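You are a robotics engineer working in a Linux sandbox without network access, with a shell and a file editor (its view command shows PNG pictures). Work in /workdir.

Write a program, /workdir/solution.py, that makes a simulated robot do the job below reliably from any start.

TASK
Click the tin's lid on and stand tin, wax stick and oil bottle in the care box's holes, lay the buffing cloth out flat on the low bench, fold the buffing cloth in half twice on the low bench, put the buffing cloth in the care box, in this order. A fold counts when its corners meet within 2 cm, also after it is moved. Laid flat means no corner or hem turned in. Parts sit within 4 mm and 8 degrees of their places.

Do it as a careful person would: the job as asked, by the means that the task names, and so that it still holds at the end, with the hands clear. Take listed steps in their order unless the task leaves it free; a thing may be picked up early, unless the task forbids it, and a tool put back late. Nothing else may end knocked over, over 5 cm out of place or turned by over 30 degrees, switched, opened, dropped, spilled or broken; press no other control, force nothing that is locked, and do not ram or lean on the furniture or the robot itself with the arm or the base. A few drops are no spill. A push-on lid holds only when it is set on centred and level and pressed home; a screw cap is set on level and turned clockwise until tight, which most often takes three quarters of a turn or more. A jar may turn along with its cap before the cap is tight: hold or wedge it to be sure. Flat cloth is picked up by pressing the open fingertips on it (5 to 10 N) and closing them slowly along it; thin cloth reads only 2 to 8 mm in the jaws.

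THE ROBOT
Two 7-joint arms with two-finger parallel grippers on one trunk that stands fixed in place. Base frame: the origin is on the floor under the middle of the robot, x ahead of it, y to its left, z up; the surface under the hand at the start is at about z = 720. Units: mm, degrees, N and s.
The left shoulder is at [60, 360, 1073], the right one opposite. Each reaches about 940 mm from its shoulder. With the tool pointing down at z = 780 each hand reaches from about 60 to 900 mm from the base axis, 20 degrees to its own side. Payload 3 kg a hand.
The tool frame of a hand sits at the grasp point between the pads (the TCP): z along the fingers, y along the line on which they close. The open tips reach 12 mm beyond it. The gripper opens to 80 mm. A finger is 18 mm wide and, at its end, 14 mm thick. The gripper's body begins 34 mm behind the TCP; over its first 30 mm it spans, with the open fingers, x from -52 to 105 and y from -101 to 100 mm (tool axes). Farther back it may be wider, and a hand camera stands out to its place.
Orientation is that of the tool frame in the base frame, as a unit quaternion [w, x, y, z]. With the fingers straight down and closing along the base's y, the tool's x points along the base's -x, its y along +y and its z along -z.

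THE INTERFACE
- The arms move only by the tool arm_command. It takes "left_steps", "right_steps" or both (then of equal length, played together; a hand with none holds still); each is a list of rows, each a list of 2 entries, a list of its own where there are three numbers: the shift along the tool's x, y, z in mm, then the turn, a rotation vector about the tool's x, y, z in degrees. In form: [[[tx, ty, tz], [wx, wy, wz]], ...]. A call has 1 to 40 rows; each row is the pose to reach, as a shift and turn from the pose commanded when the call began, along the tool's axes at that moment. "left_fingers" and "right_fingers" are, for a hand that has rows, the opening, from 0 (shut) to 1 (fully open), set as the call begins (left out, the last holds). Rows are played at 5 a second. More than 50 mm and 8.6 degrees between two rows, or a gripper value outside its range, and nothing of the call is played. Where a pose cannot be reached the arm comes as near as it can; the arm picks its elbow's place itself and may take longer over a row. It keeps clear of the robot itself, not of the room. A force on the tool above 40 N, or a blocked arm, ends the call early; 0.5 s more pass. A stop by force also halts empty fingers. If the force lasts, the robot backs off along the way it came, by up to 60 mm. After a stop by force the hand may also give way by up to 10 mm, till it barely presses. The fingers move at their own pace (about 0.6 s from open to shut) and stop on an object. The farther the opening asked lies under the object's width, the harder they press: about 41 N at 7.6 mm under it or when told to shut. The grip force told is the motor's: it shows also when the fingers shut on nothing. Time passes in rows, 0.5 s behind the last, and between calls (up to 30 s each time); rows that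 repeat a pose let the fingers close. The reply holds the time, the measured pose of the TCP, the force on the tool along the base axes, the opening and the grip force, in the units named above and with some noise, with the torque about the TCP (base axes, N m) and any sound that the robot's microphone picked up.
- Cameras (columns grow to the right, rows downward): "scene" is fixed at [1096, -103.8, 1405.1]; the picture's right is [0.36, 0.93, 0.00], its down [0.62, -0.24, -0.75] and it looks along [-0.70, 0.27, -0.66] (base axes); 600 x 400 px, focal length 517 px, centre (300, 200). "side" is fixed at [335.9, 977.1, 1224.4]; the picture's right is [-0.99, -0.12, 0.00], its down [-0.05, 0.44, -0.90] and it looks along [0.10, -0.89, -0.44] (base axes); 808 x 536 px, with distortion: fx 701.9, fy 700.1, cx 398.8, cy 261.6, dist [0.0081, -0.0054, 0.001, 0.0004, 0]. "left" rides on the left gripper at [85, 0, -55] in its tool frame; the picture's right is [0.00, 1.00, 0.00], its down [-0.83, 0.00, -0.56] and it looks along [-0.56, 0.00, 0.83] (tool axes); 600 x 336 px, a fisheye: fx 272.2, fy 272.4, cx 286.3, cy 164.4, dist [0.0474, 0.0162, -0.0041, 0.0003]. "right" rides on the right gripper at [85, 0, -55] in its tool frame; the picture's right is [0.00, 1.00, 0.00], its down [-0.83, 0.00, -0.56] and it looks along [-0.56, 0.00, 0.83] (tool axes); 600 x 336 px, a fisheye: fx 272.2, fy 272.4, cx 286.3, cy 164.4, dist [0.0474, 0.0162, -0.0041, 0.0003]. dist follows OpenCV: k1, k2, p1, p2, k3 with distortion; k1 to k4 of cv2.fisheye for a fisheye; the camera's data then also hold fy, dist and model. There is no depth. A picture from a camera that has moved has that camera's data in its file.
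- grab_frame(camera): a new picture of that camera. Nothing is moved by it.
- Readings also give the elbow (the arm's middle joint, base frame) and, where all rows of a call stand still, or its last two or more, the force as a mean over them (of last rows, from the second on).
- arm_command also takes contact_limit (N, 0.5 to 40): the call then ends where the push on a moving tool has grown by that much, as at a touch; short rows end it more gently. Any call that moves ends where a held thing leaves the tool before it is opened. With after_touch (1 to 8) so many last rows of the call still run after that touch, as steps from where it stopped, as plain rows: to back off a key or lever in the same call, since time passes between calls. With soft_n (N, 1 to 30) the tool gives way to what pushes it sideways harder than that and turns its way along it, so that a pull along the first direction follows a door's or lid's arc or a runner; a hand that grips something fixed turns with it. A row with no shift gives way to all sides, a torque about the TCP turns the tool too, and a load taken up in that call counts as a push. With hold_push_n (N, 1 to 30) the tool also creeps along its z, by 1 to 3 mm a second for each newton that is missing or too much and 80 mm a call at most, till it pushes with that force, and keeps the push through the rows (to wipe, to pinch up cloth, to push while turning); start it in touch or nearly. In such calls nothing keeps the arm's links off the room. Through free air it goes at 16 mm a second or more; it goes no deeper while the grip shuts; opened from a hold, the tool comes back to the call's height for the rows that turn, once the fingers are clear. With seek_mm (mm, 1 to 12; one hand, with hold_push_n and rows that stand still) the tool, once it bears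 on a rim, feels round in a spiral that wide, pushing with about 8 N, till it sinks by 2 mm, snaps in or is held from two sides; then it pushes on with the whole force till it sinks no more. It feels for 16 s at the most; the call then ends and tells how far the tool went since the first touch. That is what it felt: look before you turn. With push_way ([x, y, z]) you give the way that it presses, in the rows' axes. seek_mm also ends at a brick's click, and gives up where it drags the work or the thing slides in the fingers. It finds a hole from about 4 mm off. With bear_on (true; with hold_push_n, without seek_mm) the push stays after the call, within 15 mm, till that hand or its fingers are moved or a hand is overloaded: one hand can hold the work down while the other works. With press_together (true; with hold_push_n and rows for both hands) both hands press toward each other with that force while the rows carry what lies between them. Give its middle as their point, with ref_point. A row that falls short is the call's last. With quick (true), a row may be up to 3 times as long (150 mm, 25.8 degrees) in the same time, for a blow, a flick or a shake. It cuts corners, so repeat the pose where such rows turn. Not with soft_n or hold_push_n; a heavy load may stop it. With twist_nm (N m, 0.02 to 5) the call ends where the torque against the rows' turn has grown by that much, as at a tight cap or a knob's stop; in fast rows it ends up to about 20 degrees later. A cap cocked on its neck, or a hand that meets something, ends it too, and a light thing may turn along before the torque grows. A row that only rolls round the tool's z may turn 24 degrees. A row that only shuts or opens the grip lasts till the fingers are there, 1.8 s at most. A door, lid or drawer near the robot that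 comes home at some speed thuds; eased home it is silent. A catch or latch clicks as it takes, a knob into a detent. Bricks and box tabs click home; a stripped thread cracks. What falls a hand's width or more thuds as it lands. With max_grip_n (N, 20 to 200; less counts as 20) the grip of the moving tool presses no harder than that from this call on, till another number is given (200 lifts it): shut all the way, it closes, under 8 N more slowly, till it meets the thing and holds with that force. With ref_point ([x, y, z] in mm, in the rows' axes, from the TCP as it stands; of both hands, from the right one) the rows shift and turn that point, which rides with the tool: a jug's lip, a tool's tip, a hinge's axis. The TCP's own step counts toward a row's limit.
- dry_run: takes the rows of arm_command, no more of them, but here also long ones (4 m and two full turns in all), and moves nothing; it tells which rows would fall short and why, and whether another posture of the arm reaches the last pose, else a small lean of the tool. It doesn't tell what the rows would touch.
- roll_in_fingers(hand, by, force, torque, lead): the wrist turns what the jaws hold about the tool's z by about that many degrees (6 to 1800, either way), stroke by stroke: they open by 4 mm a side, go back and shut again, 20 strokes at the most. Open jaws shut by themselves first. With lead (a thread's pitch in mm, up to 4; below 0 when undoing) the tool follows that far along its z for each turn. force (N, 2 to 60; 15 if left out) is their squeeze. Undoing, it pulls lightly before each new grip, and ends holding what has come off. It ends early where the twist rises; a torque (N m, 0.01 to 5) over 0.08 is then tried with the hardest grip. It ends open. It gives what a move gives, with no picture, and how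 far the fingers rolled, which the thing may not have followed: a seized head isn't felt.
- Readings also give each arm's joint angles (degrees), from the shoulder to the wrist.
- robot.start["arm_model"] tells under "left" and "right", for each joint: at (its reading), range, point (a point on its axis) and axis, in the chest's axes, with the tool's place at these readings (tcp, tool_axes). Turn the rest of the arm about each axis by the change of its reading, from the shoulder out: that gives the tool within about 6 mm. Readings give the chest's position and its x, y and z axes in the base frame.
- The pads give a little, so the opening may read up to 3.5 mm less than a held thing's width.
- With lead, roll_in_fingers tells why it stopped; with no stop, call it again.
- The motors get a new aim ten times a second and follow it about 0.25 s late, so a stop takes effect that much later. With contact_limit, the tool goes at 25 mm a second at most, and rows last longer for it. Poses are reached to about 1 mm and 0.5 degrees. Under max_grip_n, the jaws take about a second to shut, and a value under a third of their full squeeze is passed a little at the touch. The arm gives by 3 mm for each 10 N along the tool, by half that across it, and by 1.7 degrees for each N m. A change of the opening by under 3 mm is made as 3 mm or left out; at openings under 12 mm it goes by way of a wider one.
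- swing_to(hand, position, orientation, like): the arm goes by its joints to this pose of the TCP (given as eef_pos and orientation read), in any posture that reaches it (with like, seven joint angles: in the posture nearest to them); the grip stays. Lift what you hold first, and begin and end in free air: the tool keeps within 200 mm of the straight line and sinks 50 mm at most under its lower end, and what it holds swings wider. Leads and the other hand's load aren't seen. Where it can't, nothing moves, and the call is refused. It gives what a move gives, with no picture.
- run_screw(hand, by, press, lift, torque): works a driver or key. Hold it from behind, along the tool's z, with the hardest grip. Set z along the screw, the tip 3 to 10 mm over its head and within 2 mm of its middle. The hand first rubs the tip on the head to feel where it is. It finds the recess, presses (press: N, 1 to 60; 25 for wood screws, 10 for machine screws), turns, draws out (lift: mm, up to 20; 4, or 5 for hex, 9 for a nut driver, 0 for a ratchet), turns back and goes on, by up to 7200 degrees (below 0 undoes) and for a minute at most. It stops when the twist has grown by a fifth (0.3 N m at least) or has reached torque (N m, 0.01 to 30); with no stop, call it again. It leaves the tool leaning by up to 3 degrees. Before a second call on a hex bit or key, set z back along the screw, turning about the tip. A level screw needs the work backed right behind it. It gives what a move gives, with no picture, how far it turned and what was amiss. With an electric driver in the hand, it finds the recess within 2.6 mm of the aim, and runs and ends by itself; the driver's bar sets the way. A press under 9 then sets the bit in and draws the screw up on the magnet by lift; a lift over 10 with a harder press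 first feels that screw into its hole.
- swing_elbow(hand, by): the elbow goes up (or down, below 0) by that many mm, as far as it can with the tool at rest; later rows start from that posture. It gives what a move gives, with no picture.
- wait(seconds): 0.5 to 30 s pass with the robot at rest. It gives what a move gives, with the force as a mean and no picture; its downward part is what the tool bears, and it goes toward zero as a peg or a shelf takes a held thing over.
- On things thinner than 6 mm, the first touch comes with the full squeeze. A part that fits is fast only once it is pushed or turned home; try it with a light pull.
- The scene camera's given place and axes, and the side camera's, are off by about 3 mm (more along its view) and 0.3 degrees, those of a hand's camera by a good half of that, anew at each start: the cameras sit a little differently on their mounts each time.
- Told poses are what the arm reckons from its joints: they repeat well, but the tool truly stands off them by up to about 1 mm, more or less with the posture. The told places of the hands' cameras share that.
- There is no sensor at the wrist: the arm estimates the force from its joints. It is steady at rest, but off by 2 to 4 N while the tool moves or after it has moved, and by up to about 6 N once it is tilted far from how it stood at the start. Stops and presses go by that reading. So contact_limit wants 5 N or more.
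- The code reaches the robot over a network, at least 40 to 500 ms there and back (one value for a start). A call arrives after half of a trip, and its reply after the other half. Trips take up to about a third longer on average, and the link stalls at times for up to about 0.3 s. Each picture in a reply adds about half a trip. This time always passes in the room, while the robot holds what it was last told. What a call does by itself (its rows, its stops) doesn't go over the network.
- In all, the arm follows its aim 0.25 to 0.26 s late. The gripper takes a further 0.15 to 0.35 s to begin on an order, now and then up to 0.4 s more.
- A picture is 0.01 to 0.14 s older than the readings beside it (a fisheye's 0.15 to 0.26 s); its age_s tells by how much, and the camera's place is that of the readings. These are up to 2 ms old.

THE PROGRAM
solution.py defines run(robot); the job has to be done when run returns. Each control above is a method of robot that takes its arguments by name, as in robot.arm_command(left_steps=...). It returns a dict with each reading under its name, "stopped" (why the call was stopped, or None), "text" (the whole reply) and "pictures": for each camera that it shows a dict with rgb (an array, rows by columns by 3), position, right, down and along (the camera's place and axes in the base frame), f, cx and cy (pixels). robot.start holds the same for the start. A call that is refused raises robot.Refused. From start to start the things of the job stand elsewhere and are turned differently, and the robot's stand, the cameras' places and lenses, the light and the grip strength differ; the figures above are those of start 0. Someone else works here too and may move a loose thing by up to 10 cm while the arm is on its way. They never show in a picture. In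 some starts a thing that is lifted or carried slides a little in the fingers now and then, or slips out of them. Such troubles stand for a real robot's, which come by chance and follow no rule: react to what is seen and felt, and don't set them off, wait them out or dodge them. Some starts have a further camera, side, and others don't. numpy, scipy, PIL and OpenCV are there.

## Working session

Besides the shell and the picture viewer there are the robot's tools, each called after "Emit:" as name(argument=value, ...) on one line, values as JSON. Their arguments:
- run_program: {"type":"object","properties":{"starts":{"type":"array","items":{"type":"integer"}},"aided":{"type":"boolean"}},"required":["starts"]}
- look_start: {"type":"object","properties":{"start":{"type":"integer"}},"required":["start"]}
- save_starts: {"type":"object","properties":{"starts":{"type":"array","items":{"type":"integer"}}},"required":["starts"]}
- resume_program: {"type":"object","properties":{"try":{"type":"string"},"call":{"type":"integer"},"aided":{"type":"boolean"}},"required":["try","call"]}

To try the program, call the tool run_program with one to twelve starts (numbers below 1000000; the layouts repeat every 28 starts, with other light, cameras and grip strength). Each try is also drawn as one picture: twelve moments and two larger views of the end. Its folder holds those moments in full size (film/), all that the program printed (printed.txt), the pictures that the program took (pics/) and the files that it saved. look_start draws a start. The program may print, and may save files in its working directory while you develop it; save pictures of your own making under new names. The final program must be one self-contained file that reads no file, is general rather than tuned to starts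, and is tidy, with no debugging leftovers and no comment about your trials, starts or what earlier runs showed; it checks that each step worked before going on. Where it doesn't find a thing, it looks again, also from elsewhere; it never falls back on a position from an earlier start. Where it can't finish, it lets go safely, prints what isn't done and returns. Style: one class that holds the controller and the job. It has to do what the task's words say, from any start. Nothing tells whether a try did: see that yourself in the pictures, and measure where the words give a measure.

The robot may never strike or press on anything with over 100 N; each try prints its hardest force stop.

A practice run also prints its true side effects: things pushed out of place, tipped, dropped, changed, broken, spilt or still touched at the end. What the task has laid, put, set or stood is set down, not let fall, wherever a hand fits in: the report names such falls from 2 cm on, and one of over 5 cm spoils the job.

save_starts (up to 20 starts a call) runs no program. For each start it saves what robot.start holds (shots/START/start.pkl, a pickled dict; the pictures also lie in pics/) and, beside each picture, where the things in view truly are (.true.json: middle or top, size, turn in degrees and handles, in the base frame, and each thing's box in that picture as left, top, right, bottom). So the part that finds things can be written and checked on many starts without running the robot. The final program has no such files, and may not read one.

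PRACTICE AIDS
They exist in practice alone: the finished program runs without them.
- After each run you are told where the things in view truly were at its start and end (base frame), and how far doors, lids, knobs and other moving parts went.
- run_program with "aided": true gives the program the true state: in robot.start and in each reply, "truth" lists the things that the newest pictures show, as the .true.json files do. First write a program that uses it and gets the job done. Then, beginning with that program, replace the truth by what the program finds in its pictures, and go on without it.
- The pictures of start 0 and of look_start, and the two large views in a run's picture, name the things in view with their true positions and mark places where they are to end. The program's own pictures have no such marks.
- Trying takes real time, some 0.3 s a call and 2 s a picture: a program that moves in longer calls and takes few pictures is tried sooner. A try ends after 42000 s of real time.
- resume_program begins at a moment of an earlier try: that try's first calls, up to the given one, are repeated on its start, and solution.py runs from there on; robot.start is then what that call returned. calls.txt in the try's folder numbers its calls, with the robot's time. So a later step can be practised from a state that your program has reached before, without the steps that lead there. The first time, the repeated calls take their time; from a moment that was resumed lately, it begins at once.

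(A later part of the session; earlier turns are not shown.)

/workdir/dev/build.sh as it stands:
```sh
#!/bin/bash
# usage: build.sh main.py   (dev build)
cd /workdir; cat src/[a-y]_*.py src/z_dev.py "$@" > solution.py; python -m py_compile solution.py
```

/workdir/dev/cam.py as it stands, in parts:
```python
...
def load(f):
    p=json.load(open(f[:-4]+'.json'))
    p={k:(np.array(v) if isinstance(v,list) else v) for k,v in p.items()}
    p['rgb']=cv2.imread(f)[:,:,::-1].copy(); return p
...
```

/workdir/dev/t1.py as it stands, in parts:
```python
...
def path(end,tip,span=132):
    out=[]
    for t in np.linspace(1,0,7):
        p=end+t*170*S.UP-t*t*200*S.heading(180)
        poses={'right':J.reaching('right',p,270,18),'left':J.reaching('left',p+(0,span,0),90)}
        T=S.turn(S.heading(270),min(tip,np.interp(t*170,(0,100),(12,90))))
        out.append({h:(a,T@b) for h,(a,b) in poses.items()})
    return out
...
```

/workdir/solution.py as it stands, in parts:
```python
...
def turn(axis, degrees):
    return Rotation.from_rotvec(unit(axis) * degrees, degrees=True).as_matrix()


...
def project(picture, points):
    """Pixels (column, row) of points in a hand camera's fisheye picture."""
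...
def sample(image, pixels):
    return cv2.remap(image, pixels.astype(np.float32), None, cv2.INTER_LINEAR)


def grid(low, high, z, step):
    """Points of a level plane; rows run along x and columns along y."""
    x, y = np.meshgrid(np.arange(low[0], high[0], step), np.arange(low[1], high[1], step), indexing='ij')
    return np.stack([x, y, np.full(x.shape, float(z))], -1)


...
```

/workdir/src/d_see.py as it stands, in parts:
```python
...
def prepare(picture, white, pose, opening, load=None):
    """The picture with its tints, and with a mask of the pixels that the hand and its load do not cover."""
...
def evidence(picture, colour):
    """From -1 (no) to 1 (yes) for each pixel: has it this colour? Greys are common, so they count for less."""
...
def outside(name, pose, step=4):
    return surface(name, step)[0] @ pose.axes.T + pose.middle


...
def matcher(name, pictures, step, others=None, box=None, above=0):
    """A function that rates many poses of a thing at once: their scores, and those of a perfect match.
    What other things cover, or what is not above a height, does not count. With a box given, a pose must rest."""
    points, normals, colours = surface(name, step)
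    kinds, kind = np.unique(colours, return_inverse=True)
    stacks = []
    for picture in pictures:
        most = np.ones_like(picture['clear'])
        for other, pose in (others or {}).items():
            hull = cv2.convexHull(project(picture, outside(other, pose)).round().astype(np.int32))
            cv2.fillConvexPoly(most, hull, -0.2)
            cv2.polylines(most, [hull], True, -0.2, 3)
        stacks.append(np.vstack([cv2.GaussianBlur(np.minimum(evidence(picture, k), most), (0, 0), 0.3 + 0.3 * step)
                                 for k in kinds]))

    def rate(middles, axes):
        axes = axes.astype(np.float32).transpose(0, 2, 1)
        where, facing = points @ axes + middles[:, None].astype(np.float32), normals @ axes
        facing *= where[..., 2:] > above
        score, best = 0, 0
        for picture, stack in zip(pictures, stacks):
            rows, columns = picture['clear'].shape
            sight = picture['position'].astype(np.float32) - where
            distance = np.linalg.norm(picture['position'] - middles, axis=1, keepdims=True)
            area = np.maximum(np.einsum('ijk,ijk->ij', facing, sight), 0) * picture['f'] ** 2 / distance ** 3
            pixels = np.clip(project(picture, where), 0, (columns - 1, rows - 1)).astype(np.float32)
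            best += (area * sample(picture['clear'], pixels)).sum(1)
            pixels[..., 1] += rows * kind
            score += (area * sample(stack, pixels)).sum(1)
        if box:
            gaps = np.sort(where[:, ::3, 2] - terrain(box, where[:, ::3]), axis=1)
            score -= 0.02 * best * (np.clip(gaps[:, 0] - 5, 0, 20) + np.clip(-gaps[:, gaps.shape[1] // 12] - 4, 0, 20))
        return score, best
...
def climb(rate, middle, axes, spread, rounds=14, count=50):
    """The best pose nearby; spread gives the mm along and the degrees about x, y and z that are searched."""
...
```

View /workdir/dev/m.png

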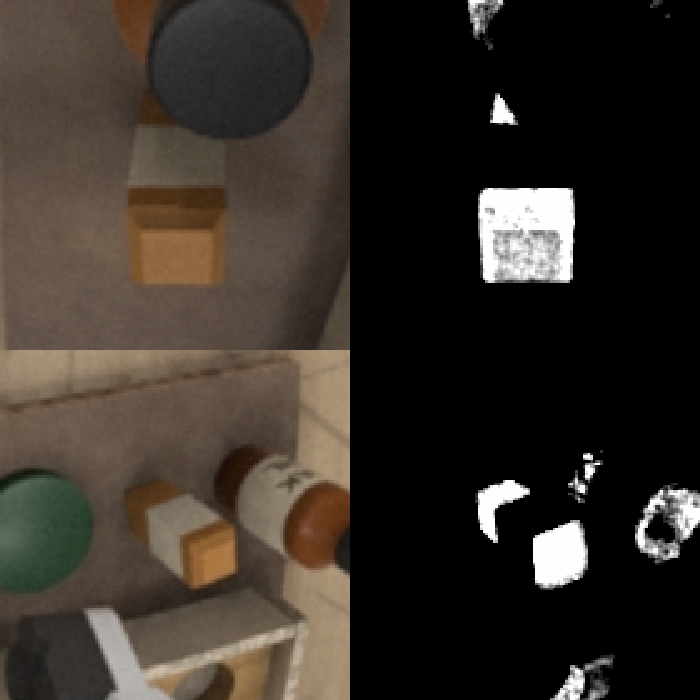

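```bash
cd /workdir; cp -r src src_bak_021; python - <<'E'
import re
p='src/d_see.py'; s=open(p).read()
old=s[s.index("    stacks = []\n    for picture in pictures:"):s.index("    def rate(middles, axes):")]
new='''    views = []
    for picture in pictures:
        covered = np.zeros_like(picture['clear'])
        for other, pose in (others or {}).items():
            hull = cv2.convexHull(project(picture, outside(other, pose)).round().astype(np.int32))
            cv2.fillConvexPoly(covered, hull, 1)
            cv2.polylines(covered, [hull], True, 1, 3)
        images = [np.minimum(evidence(picture, k), 1 - 1.2 * covered) if box else evidence(picture, k) * (1 - covered)
                  for k in kinds]
        stack = np.vstack([cv2.GaussianBlur(image, (0, 0), 0.3 + 0.3 * step) for image in images])
        views.append((picture, stack, picture['clear'] * (1 - covered)))

'''
s=s.replace(old,new)
s=s.replace("for picture, stack in zip(pictures, stacks):\n            rows, columns = picture['clear'].shape","for picture, stack, clear in views:\n            rows, columns = clear.shape")
s=s.replace("best += (area * sample(picture['clear'], pixels)).sum(1)","best += (area * sample(clear, pixels)).sum(1)")
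open(p,'w').write(s)
E
cp solution.py dev/sol021.py; dev/build.sh dev/c5.py; cat > dev/t_conf.py <<'E'
import sys,pickle,glob; sys.path.insert(0,'/workdir'); sys.path.insert(0,'/workdir/dev')
import numpy as np,cv2
import solution as S, sol021 as O
from types import SimpleNamespace as N
names={'wax stick':'stick','oil bottle':'bottle','polish tin':'tin'}
out={'stick':[],'bottle':[]}
for d in sorted(glob.glob('runs/0[12][15]_start*')):
    for f in sorted(glob.glob(d+'/p*_pick.pkl')):
        D=pickle.load(open(f,'rb'))
        T={names[t['name']]:t for t in D['truth'] or [] if t['name'] in names and 'centre' in t and t['tilt']<2}
        L=D['last']; pos=np.array(L['left_eef_pos'])
        for name in ('stick','bottle'):
            if name not in T or np.linalg.norm(pos[:2]-np.array(T[name]['centre'])[:2])>15: continue
            w,x,y,z=L['left_orientation']; axes=S.Rotation.from_quat([x,y,z,w]).as_matrix()
            P={k:N(middle=np.array(t['centre'],float),axes=S.turn(S.UP,t['yaw'])) for k,t in T.items()}
            old=P.pop(name); r=[]
            for M in (O,S):
                pic=M.prepare(dict(D['pic']),D['white'],(pos,axes),L['left_opening'])
                sp=np.array([4,4,0,0,0,8])
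                for off in ((0,0,0),(0,45,0)):
                    p=M.climb(M.matcher(name,[pic],4,P),old.middle+off,old.axes,sp)
                    p=M.climb(M.matcher(name,[pic],1.5,P),p.middle,p.axes,sp/4,8,30)
                    r+= [p.match]+([np.linalg.norm(p.middle-old.middle)] if off[1]==0 else [])
            out[name].append(r)
for k,v in out.items():
    v=np.array(v); print(k,len(v)); print(v[np.argsort(v[:,0])[:7]].round(2)); print('min',v.min(0).round(2),'max',v.max(0).round(2),'mean',v.mean(0).round(2))
E
python dev/t_conf.py
```

```text
stick 42
[[ 0.01  0.33 -0.68  0.35  0.54 -0.68]
 [ 0.05  0.74 -0.7   0.4   0.95 -0.7 ]
 [ 0.07  0.22 -0.7   0.37  0.18 -0.7 ]
 [ 0.08  0.49 -0.71  0.41  0.62 -0.71]
 [ 0.14  0.28 -0.66  0.43  0.64 -0.66]
 [ 0.18  0.58 -0.66  0.42  0.61 -0.66]
 [ 0.18  1.22 -0.67  0.49  1.18 -0.67]]
min [ 0.01  0.22 -1.    0.28  0.12 -1.  ] max [0.62 3.67 0.3  0.63 3.52 0.57] mean [ 0.31  1.46 -0.51  0.46  1.42 -0.48]
bottle 34
[[ 0.24  1.9  -0.71  0.24  1.9  -0.71]
 [ 0.24  1.81  0.    0.24  1.81  0.  ]
 [ 0.25  1.52  0.    0.25  1.52  0.  ]
 [ 0.28  1.36 -0.72  0.28  1.36 -0.72]
 [ 0.28  2.4   0.22  0.28  2.4   0.22]
 [ 0.28  1.49 -0.4   0.28  1.49 -0.4 ]
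 [ 0.3   1.18 -0.9   0.3   1.18 -0.9 ]]
min [ 0.24  0.15 -1.03  0.24  0.15 -1.03] max [0.38 2.94 0.34 0.38 2.94 0.34] mean [ 0.32  1.45 -0.32  0.32  1.45 -0.32]
```

```bash
cd /workdir; ls runs/021_start191 | grep -v "^p[0-9]"; head -5 runs/021_start191/calls.txt; cat runs/021_start191/printed.txt | head; grep -n "#23[3-7] \|#26[5-8] " runs/021_start191/log.txt | cut -c1-420; cat dev/fake3.py | head -80
```

```text
calls.txt
film
film.png
log.txt
pics
printed.txt
solution.py
1 2.8 s swing_to
2 5.7 s arm_command
3 5.8 s grab_frame
4 9.4 s arm_command
5 9.5 s grab_frame
288:  #233 l t=370.1 rt=1821 n=15  at [ 755.  551. 1055.] err [-0.7  0.1  0.7] 0.1 F [ 0.  1. -2.] op 3.1 J [-11, 33, -6, 74, 3, 73, -107]  
289:  #233 r t=370.1 rt=1821 n=15  at [ 755.  225. 1054.] err [-0.1 -1.3  0.3] 0.4 F [1. 2. 3.] op 2.9 J [40, 56, 1, 53, -2, 25, -49]  
290:  #234 r t=375.3 rt=1883 n=23  at [411. 228. 737.] err [-0.4  0.8  0.1] 0.3 F [3. 1. 1.] op 2.9 J [58, 52, 1, 91, -1, 37, -30]  
291:  #234 l t=375.3 rt=1883 n=23  at [411. 551. 736.] err [-0.1  0.5 -0.9] 0.0 F [-2.  1. -4.] op 3.1 J [-24, 26, -2, 151, 14, 3, -129]  
292:  #235 l t=376.8 rt=1900 n=4 hold_p at [412. 551. 734.] err [ 0.3  0.6 -3.1] 0.2 F [-1. -1.  2.] op 3.1 J [-24, 26, -2, 151, 14, 3, -129] stopped in row 4 (left hand): the force on the tool passed its limit at 40 N (the readings are from after the stop); the commanded pose is now the measured one 
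293:  #235 r t=376.8 rt=1900 n=4 hold_p at [411. 228. 734.] err [-0.2  1.3 -2.6] 0.3 F [1. 1. 1.] op 2.9 J [58, 53, 1, 91, -2, 37, -30] stopped in row 4 (left hand): the force on the tool passed its limit at 40 N (the readings are from after the stop); the commanded pose is now the measured one 
294:  #236 l t=377.4 rt=1908 n=2  at [412. 551. 734.] err [-0.1  0.  -0.1] 0.0 F [-1.  1.  1.] op 3.1 J [-24, 26, -2, 151, 14, 3, -129] stopped in row 1 (left hand): the force on the tool passed its limit at 40 N (the readings are from after the stop); the commanded pose is now the measured one 
295:  #236 r t=377.4 rt=1908 n=2  at [411. 228. 734.] err [-0.1 -0.1  0. ] 0.0 F [2. 1. 1.] op 32.2 J [58, 52, 1, 91, -2, 37, -30] stopped in row 1 (left hand): the force on the tool passed its limit at 40 N (the readings are from after the stop); the commanded pose is now the measured one 
296:  #237 l t=378.2 rt=1917 n=1  at [412. 551. 741.] err [ 0.1  0.  -0.9] 0.0 F [-2.  0. -4.] op 3.1 J [-23, 25, -2, 152, 14, 4, -129]  
297:  #237 r t=378.2 rt=1917 n=1  at [411. 228. 742.] err [ 0.3  0.3 -0.6] 0.0 F [ 2. -1.  0.] op 39.8 J [58, 52, 1, 91, -2, 37, -30]  
357:  #265 l t=420.7 rt=2083 n=2  at [372. 551. 827.] err [ 0.4  0.1 -0.6] 0.4 F [ 0. -1. -3.] op 0.0 J [-8, 3, -22, 162, 4, 15, -124]  
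358:  #265 r t=420.7 rt=2083 n=2  at [369. 237. 828.] err [0.  0.4 0.3] 0.3 F [ 2. -1.  1.] op 0.0 J [61, 40, 2, 98, -3, 42, -26]  
359:  #266 r t=422.6 rt=2090 n=4  at [358. 227. 737.] err [0.1 0.3 0.2] 0.3 F [1. 1. 0.] op 0.0 J [61, 49, 2, 98, -4, 33, -24]  
360:  #266 l t=422.6 rt=2090 n=4  at [362. 557. 738.] err [ 0.4  0.1 -0.2] 0.1 F [-2.  1. -2.] op 0.0 J [-49, 31, 20, 162, 22, -27, -145]  
361:  #267 r t=424.0 rt=2103 n=6 hold_p at [359. 228. 735.] err [ 0.6  0.7 -2.3] 0.5 F [ 2. -1.  0.] op 0.0 J [61, 49, 2, 98, -4, 33, -24] stopped in row 4 (left hand): the force on the tool passed its limit at 40 N (the readings are from after the stop); the commanded pose is now the measured one 
362:  #267 l t=424.0 rt=2103 n=6 hold_p at [362. 558. 738.] err [ 1.1  0.7 -0.5] 0.1 F [-1.  1. -2.] op 0.0 J [-49, 31, 20, 162, 22, -27, -145] stopped in row 4 (left hand): the force on the tool passed its limit at 40 N (the readings are from after the stop); the commanded pose is now the measured one 
364:  #268 r t=425.4 rt=2116 n=4 hold_p at [343. 229. 734.] err [ 1.2  1.9 -0.7] 0.1 F [ 4. -0.  6.] op 0.0 J [62, 48, 2, 100, -4, 32, -23]  
365:  #268 l t=425.4 rt=2116 n=4 hold_p at [347. 560. 737.] err [ 1.6  0.8 -0.5] 0.3 F [ 2. -1.  8.] op 0.0 J [-52, 31, 20, 164, 19, -29, -144]  
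import sys,os; sys.path[:0]=['/workdir','/workdir/dev']
import numpy as np, cv2, inspect
import fake2; from fake2 import S, NS
def poly(P):
    P=np.array([S.at(p,722) for p in P]); return np.vstack([np.linspace(a,b,int(np.linalg.norm(b-a)/2),endpoint=False) for a,b in zip(P,np.roll(P,-1,0))])
def install(f):
    bx,by=f.box.middle[:2]; f.cl=poly([(bx-70,by+400),(bx-90,by+520),(bx+50,by+560),(bx+90,by+380)])
    S.cloth_outline=lambda p,m,*a,**k:f.cl
    J=S.CareBoxJob
    if not hasattr(J,'o'): J.o={k:getattr(J,k) for k in ('let_go','picture','smooth','tip_over')}
    def let_go(job,hands,*a_,**k):
        who=inspect.stack()[1].function; who=inspect.stack()[2].function if who=='lay_doubled' else who
        l,r=job.aim['left'][0][:2],job.aim['right'][0][:2]; X=np.array([1.,0]); Y=np.array([0,1.])
        if who=='take_next_corner': u=S.unit(l-r); f.cl=poly([r,l,r+240*u+240*np.array([u[1],-u[0]])])
        if who=='lay_outward': x=max(r[0]-165,bx-75); f.cl=poly([(x,r[1]-10),(x,r[1]+335),(x+240,r[1]+335),(x+240,r[1]-10)])
        if who=="lay_inward": a=r-(10,14); f.cl=poly([a,a+350*Y,a+320*X+350*Y,a+320*X])
        if who=='put_in_box': a=r-(20,10); f.cl=poly([a,a+175*Y,a+175*X+175*Y,a+175*X])
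        if os.environ.get('VERB'): print('  ',who,(r-(bx,by)).round(),(l-(bx,by)).round())
        return J.o['let_go'](job,hands,*a_,**k)
    J.let_go=let_go
    def tip_over(job,way):
        r=job.aim['right'][0][:2]; X=np.array([1.,0]); Y=np.array([0,1.])
        if way==270: a=r-(14,20); f.cl=poly([a,a+175*Y,a+175*Y+350*X,a+350*X])
        else: a=r-(20,10); f.cl=poly([a,a+175*Y,a+175*X+175*Y,a+175*X])
        J.o['tip_over'](job,way)
    J.tip_over=tip_over
    def smooth(job,c):
        J.o['smooth'](job,c); a=job.aim['right'][0][:2]-(14,13); X=np.array([1.,0]); Y=np.array([0,1.]); f.cl=poly([a,a+350*Y,a+350*X+350*Y,a+350*X])
        if os.environ.get('VERB'): print('   smooth',(a-(bx,by)).round())
    J.smooth=smooth
    def picture(job,hand):
        p,a=job.pose(hand); return {'position':p+a@S.CAMERA_AT}
    J.picture=picture
    S.lowest_sight=lambda p:S.unit(f.c['left'][0]+(30,-20,-410)-p['position'])
if __name__=='__main__':
    os.chdir(os.environ.get('T','/workdir/dev/tmp'))
    for n in map(int,sys.argv[1:]):
        open('log.txt','w').close(); f=fake2.Fake(n); install(f); S.run(f); os.rename('log.txt',f'log{n}.txt')
        print(n,f.box.middle,'t %.0f'%f.t,{k:(o.middle-f.box.middle).round().astype(int).tolist() for k,o in f.obj.items()},'dry fails',open(f'log{n}.txt').read().count('FAIL'))
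        os.system(f'grep -B1 -A0 ERROR log{n}.txt | cut -c1-200|head -8; grep -A12 FATAL log{n}.txt|head -14')
```

```bash
cd /workdir; grep -n "== \|grip" runs/021_start188/log.txt | cut -c1-220 | head -20; ls runs/021_start188 | grep -E "overlook|take_hems" | tail -22 | tr '\n' ' '; grep -h "== folded 350" runs/021_start*/log.txt | cut -c1-170
```

```text
355:  == flat
356:  == variant {'first': 32, 'push': 8, 'inset': 15, 'w2': 50, 'w3': 36}
391:  == folded 350.0 [172. 352. 172. 360.] stray 3 TRUE open 0.50 top 736 sides [351, 6, 355, 8] diag [353, 353] z [1, 1, 2, 3]
415:    fold grip TRUE spread 309 / 309 [[0, 0, 1], [-308, -6, 1], [-309, -1, 2], [-2, 5, 2]] top 753
431:  == folded 175.0 [173. 172. 170. 173.] stray 8 TRUE open 0.25 top 745 sides [6, 10, 10, 5] diag [10, 11] z [3, 1, 1, 4]
435:  == spread 7.1 TRUE spread 10 / 11 [[0, 0, 3], [-1, -6, 1], [-10, -2, 1], [-3, 4, 4]] top 745
472:    spine grip TRUE spread 16 / 16 [[0, 0, 2], [0, -5, 1], [-9, 0, 1], [-11, 6, 5]] top 760
489:  == folded 175.0 [178. 184. 162. 171.] stray 13 TRUE open 0.26 top 773 sides [5, 16, 5, 20] diag [15, 21] z [28, 24, 24, 24]
493:  == spread 22.6 TRUE spread 21 / 21 [[0, 0, 28], [1, -2, 24], [-11, 9, 24], [-14, 13, 24]] top 773
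494:  == boxed
705:  == flat
706:  == variant {'first': 32, 'push': 12, 'inset': 15, 'w2': 46, 'w3': 44}
741:  == folded 350.0 [170. 351. 171. 359.] stray 5 TRUE open 0.50 top 734 sides [5, 356, 3, 352] diag [353, 355] z [1, 3, 3, 1]
765:    fold grip TRUE spread 338 / 338 [[0, 0, 1], [8, 6, 3], [329, 5, 2], [338, -4, 4]] top 751
781:  == folded 175.0 [175. 174. 217. 174.] stray 17 TRUE open 0.28 top 771 sides [118, 14, 145, 94] diag [129, 141] z [1, 1, 1, 1]
p327_take_hems.pkl p337_overlook.pkl p339_overlook.pkl p345_overlook.pkl p347_overlook.pkl p349_overlook.pkl p392_overlook.pkl p394_overlook.pkl p412_overlook.pkl p414_overlook.pkl p429_overlook.pkl p431_overlook.pkl p446_overlook.pkl p448_overlook.pkl p463_overlook.pkl p471_take_hems.pkl p472_take_hems.pkl p480_overlook.pkl p490_overlook.pkl p492_overlook.pkl p532_overlook.pkl p534_overlook.pkl   == folded 350.0 [173. 354. 171. 360.] stray 4 TRUE open 0.51 top 736 sides [12, 351, 12, 358] diag [352, 357] z [3, 1, 1, 5]
  == folded 350.0 [167. 354. 170. 361.] stray 6 TRUE open 0.48 top 737 sides [7, 354, 9, 355] diag [360, 349] z [1, 3, 2, 1]
  == folded 350.0 [173. 354. 171. 359.] stray 4 TRUE open 0.51 top 734 sides [7, 350, 12, 356] diag [350, 356] z [2, 1, 1, 7]
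  == folded 350.0 [172. 352. 172. 359.] stray 3 TRUE open 0.50 top 735 sides [351, 14, 356, 8] diag [358, 349] z [1, 1, 2, 6]
  == folded 350.0 [172. 355. 171. 363.] stray 4 TRUE open 0.51 top 736 sides [348, 8, 357, 15] diag [350, 355] z [1, 5, 8, 3]
  == folded 350.0 [172. 351. 171. 357.] stray 4 TRUE open 0.51 top 734 sides [5, 349, 11, 357] diag [348, 358] z [2, 1, 1, 2]
  == folded 350.0 [170. 354. 171. 363.] stray 5 TRUE open 0.52 top 735 sides [5, 348, 12, 357] diag [349, 356] z [3, 1, 1, 4]
  == folded 350.0 [172. 352. 172. 360.] stray 3 TRUE open 0.50 top 736 sides [351, 6, 355, 8] diag [353, 353] z [1, 1, 2, 3]
  == folded 350.0 [170. 351. 171. 359.] stray 5 TRUE open 0.50 top 734 sides [5, 356, 3, 352] diag [353, 355] z [1, 3, 3, 1]
  == folded 350.0 [175. 352. 173. 361.] stray 4 TRUE open 0.51 top 733 sides [6, 350, 9, 353] diag [349, 354] z [2, 1, 1, 6]
  == folded 350.0 [172. 348. 171. 361.] stray 5 TRUE open 0.49 top 735 sides [8, 352, 8, 350] diag [347, 355] z [1, 2, 2, 1]
```

```bash
cd /workdir; python - <<'E'
import sys,pickle; sys.path.insert(0,'/workdir'); sys.path.insert(0,'/workdir/dev')
import numpy as np,cv2
import solution as S
ims=[]
for n in (337,339,347,349):
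    D=pickle.load(open(f'runs/021_start188/p{n}_overlook.pkl','rb')); p=D['pic']
    t=[t for t in D['truth'] if t['name']=='buffing cloth'][0]
    K=np.array(t['own_corners'],float); print(n,K.tolist(),p['position'].round())
    c=K.mean(0)
    half=130 if n in(337,347) else 45
    m=c-(80,80,0) if n in (337,347) else c
    g=S.grid(m[:2]-half,m[:2]+half,K[:,2].min()+1,half/225)
    o=S.sample(p['rgb'],S.project(p,g))[:450,:450,::-1].astype(float)
    o=np.clip(o*1.7,0,255).astype(np.uint8).copy()
    for k in K: cv2.circle(o,(int((k[1]-m[1]+half)/(half/225)),int((k[0]-m[0]+half)/(half/225))),2,(0,0,255),-1)
    ims.append(o)
cv2.imwrite('dev/m.png',np.vstack([np.hstack(ims[:2]),np.hstack(ims[2:])]))
E
```

```text
337 [[584.0, -6.0, 748.0], [585.0, -8.0, 744.0], [573.0, 3.0, 744.0], [570.0, 7.0, 744.0]] [ 501.  -40. 1075.]
339 [[584.0, -6.0, 748.0], [585.0, -8.0, 744.0], [573.0, 3.0, 744.0], [570.0, 7.0, 744.0]] [582. -12. 947.]
347 [[584.0, -6.0, 748.0], [585.0, -8.0, 744.0], [573.0, 3.0, 744.0], [570.0, 7.0, 744.0]] [ 502.   25. 1191.]
349 [[584.0, -6.0, 748.0], [585.0, -8.0, 744.0], [573.0, 3.0, 744.0], [570.0, 7.0, 744.0]] [ 489.  -37. 1209.]
```

View /workdir/dev/m.png

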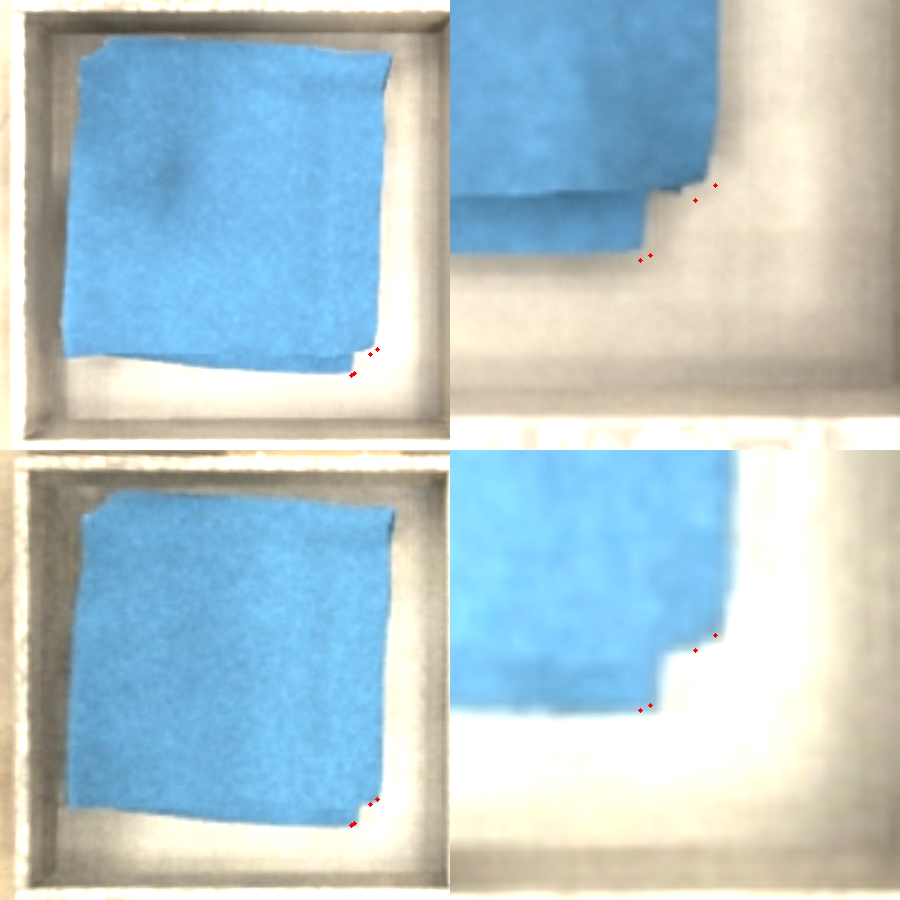

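```bash
cd /workdir; sed -n 400,494p runs/021_start188/log.txt | grep -v "corner \[" | sed -e 's/ rt=[0-9]*//' -e 's/J \[.*//' | cut -c1-150 | grep -E "pinched|grip|hold_p|cloth \[|picture" | head -50; grep -h -B1 -A0 "fold grip" runs/021_start*/log.txt | grep -c grip; for s in runs/021_start*; do grep -E "variant|pinched (4[36]|50) \[.*,|== folded 175" $s/log.txt | cut -c1-90; done | head -50
```

```text
  #294 r t=508.1 n=6 hold_p at [528. 294. 736.] err [ 1.2  3.3 -2.7] 0.2 F [-2. -2.  9.] op 49.9 
  #294 l t=508.1 n=6 hold_p at [529. 433. 735.] err [-0.   0.3 -4.3] 0.2 F [-1. -2.  5.] op 49.9 
  #295 r t=514.0 n=2 hold_p at [527. 295. 736.] err [-0.5  0.9 -0.2] 0.5 F [-4. -1.  8.] op 2.6 
  #295 l t=514.0 n=2 hold_p at [529. 433. 735.] err [ 0.4 -0.5  0.6] 0.4 F [-2. -2.  8.] op 6.5 
    pinched 50 [2.4, 4.3]
  #297 picture right take_hems 
     cloth [[676, 452, 721], [368, 446, 721], [367, 451, 722], [674, 457, 722]] top 753.0 open 0.44
  #298 picture left take_hems 
     cloth [[676, 452, 721], [368, 446, 721], [367, 451, 722], [674, 457, 722]] top 753.0 open 0.44
    fold grip TRUE spread 309 / 309 [[0, 0, 1], [-308, -6, 1], [-309, -1, 2], [-2, 5, 2]] top 753
  #306 picture left overlook 
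     cloth [[659, 439, 723], [658, 433, 721], [649, 437, 721], [656, 443, 724]] top 745.0 open 0.25
  #308 picture left overlook 
     cloth [[659, 439, 723], [658, 433, 721], [649, 437, 721], [656, 443, 724]] top 745.0 open 0.25
  #311 picture left find_box 
     cloth [[659, 439, 723], [658, 433, 721], [649, 437, 721], [656, 443, 724]] top 745.0 open 0.25
  #313 picture left find_box 
     cloth [[659, 439, 723], [658, 433, 721], [649, 437, 721], [656, 443, 724]] top 745.0 open 0.25
  #315 picture left find_box 
     cloth [[659, 439, 723], [658, 433, 721], [649, 437, 721], [656, 443, 724]] top 745.0 open 0.25
  #320 picture right look_at_hems 
     cloth [[659, 439, 723], [658, 433, 721], [649, 437, 721], [656, 443, 724]] top 745.0 open 0.25
  #321 picture left look_at_hems 
     cloth [[659, 439, 723], [658, 433, 721], [649, 437, 721], [656, 443, 724]] top 745.0 open 0.25
  #323 r t=567.1 n=6 hold_p at [517. 281. 738.] err [ 1.7  2.6 -5.5] 0.5 F [-3. -2.  7.] op 36.5 
  #323 l t=567.1 n=6 hold_p at [502. 412. 737.] err [-0.  -0.2 -6.4] 0.4 F [-2. -1.  8.] op 35.5 
  #324 r t=569.6 n=2 hold_p at [517. 281. 738.] err [-0.2  0.4  0. ] 0.4 F [-3. -0.  9.] op 2.9 
  #324 l t=569.6 n=2 hold_p at [502. 412. 737.] err [0.3 0.  0. ] 0.3 F [-2. -0.  8.] op 3.6 
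    pinched 36 [2.9, 3.6]
  #326 picture right take_hems 
     cloth [[657, 433, 722], [657, 428, 721], [648, 433, 721], [646, 439, 725]] top 760.0 open 0.22
  #327 picture left take_hems 
     cloth [[657, 433, 722], [657, 428, 721], [648, 433, 721], [646, 439, 725]] top 760.0 open 0.22
    spine grip TRUE spread 16 / 16 [[0, 0, 2], [0, -5, 1], [-9, 0, 1], [-11, 6, 5]] top 760
  #337 picture right overlook 
     cloth [[584, -6, 748], [585, -8, 744], [573, 3, 744], [570, 7, 744]] top 773.0 open 0.26
  #339 picture right overlook 
     cloth [[584, -6, 748], [585, -8, 744], [573, 3, 744], [570, 7, 744]] top 773.0 open 0.26
11
  == variant {'first': 32, 'push': 8, 'inset': 11, 'w2': 46, 'w3': 36}
    pinched 46 [2.0, 2.4]
  == folded 175.0 [174. 179. 189. 138.] stray 36 TRUE open 0.27 top 771 sides [154, 95, 14
  == variant {'first': 32, 'push': 12, 'inset': 11, 'w2': 43, 'w3': 44}
    pinched 43 [4.0, 2.4]
  == folded 175.0 [170. 184. 206. 182.] stray 13 TRUE open 0.29 top 760 sides [70, 30, 96,
  == variant {'first': 32, 'push': 8, 'inset': 15, 'w2': 43, 'w3': 36}
    pinched 43 [2.1, 2.3]
  == folded 175.0 [172. 174. 205. 181.] stray 22 TRUE open 0.29 top 768 sides [148, 55, 12
  == variant {'first': 32, 'push': 12, 'inset': 15, 'w2': 50, 'w3': 44}
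    pinched 50 [2.6, 2.3]
  == folded 175.0 [179. 169. 237. 175.] stray 33 TRUE open 0.29 top 759 sides [56, 139, 18
  == variant {'first': 40, 'push': 12, 'inset': 15, 'w2': 46, 'w3': 36}
    pinched 46 [2.3, 2.9]
  == folded 175.0 [172. 179. 221. 154.] stray 28 TRUE open 0.30 top 769 sides [87, 172, 23
  == variant {'first': 32, 'push': 8, 'inset': 15, 'w2': 46, 'w3': 44}
    pinched 46 [2.0, 2.3]
  == folded 175.0 [174. 175. 181. 159.] stray 31 TRUE open 0.26 top 791 sides [125, 74, 12
  == variant {'first': 40, 'push': 12, 'inset': 11, 'w2': 46, 'w3': 36}
    pinched 46 [2.5, 2.5]
  == folded 175.0 [175. 173. 196. 161.] stray 40 TRUE open 0.28 top 774 sides [162, 94, 15
  == variant {'first': 32, 'push': 8, 'inset': 15, 'w2': 50, 'w3': 36}
    pinched 50 [2.4, 4.3]
  == folded 175.0 [173. 172. 170. 173.] stray 8 TRUE open 0.25 top 745 sides [6, 10, 10, 5
  == folded 175.0 [178. 184. 162. 171.] stray 13 TRUE open 0.26 top 773 sides [5, 16, 5, 2
  == variant {'first': 32, 'push': 12, 'inset': 15, 'w2': 46, 'w3': 44}
    pinched 46 [2.2, 2.6]
  == folded 175.0 [175. 174. 217. 174.] stray 17 TRUE open 0.28 top 771 sides [118, 14, 14
  == variant {'first': 40, 'push': 12, 'inset': 15, 'w2': 43, 'w3': 36}
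    pinched 43 [3.1, 2.4]
  == folded 175.0 [174. 173. 208. 162.] stray 28 TRUE open 0.27 top 756 sides [84, 17, 99,
  == variant {'first': 40, 'push': 8, 'inset': 11, 'w2': 50, 'w3': 36}
    pinched 50 [3.4, 2.4]
  == folded 175.0 [178. 173. 196. 159.] stray 27 TRUE open 0.28 top 759 sides [63, 16, 140
```

```bash
cd /workdir; python - <<'E'
import sys,pickle; sys.path.insert(0,'/workdir'); sys.path.insert(0,'/workdir/dev')
import numpy as np,cv2,glob
ims=[]
for n in (306,315,320,321,326,327):
    f=glob.glob(f'runs/021_start188/p{n}_*.pkl')[0]
    D=pickle.load(open(f,'rb')); o=np.clip(D['pic']['rgb'][:,:,::-1]*1.3,0,255).astype(np.uint8).copy()
    cv2.putText(o,f.split('/')[-1],(3,14),0,0.5,(0,255,255),1); ims.append(o)
cv2.imwrite('dev/m.png',np.vstack([np.hstack(ims[i:i+2]) for i in (0,2,4)]))
E
```

```text
(no output)
```

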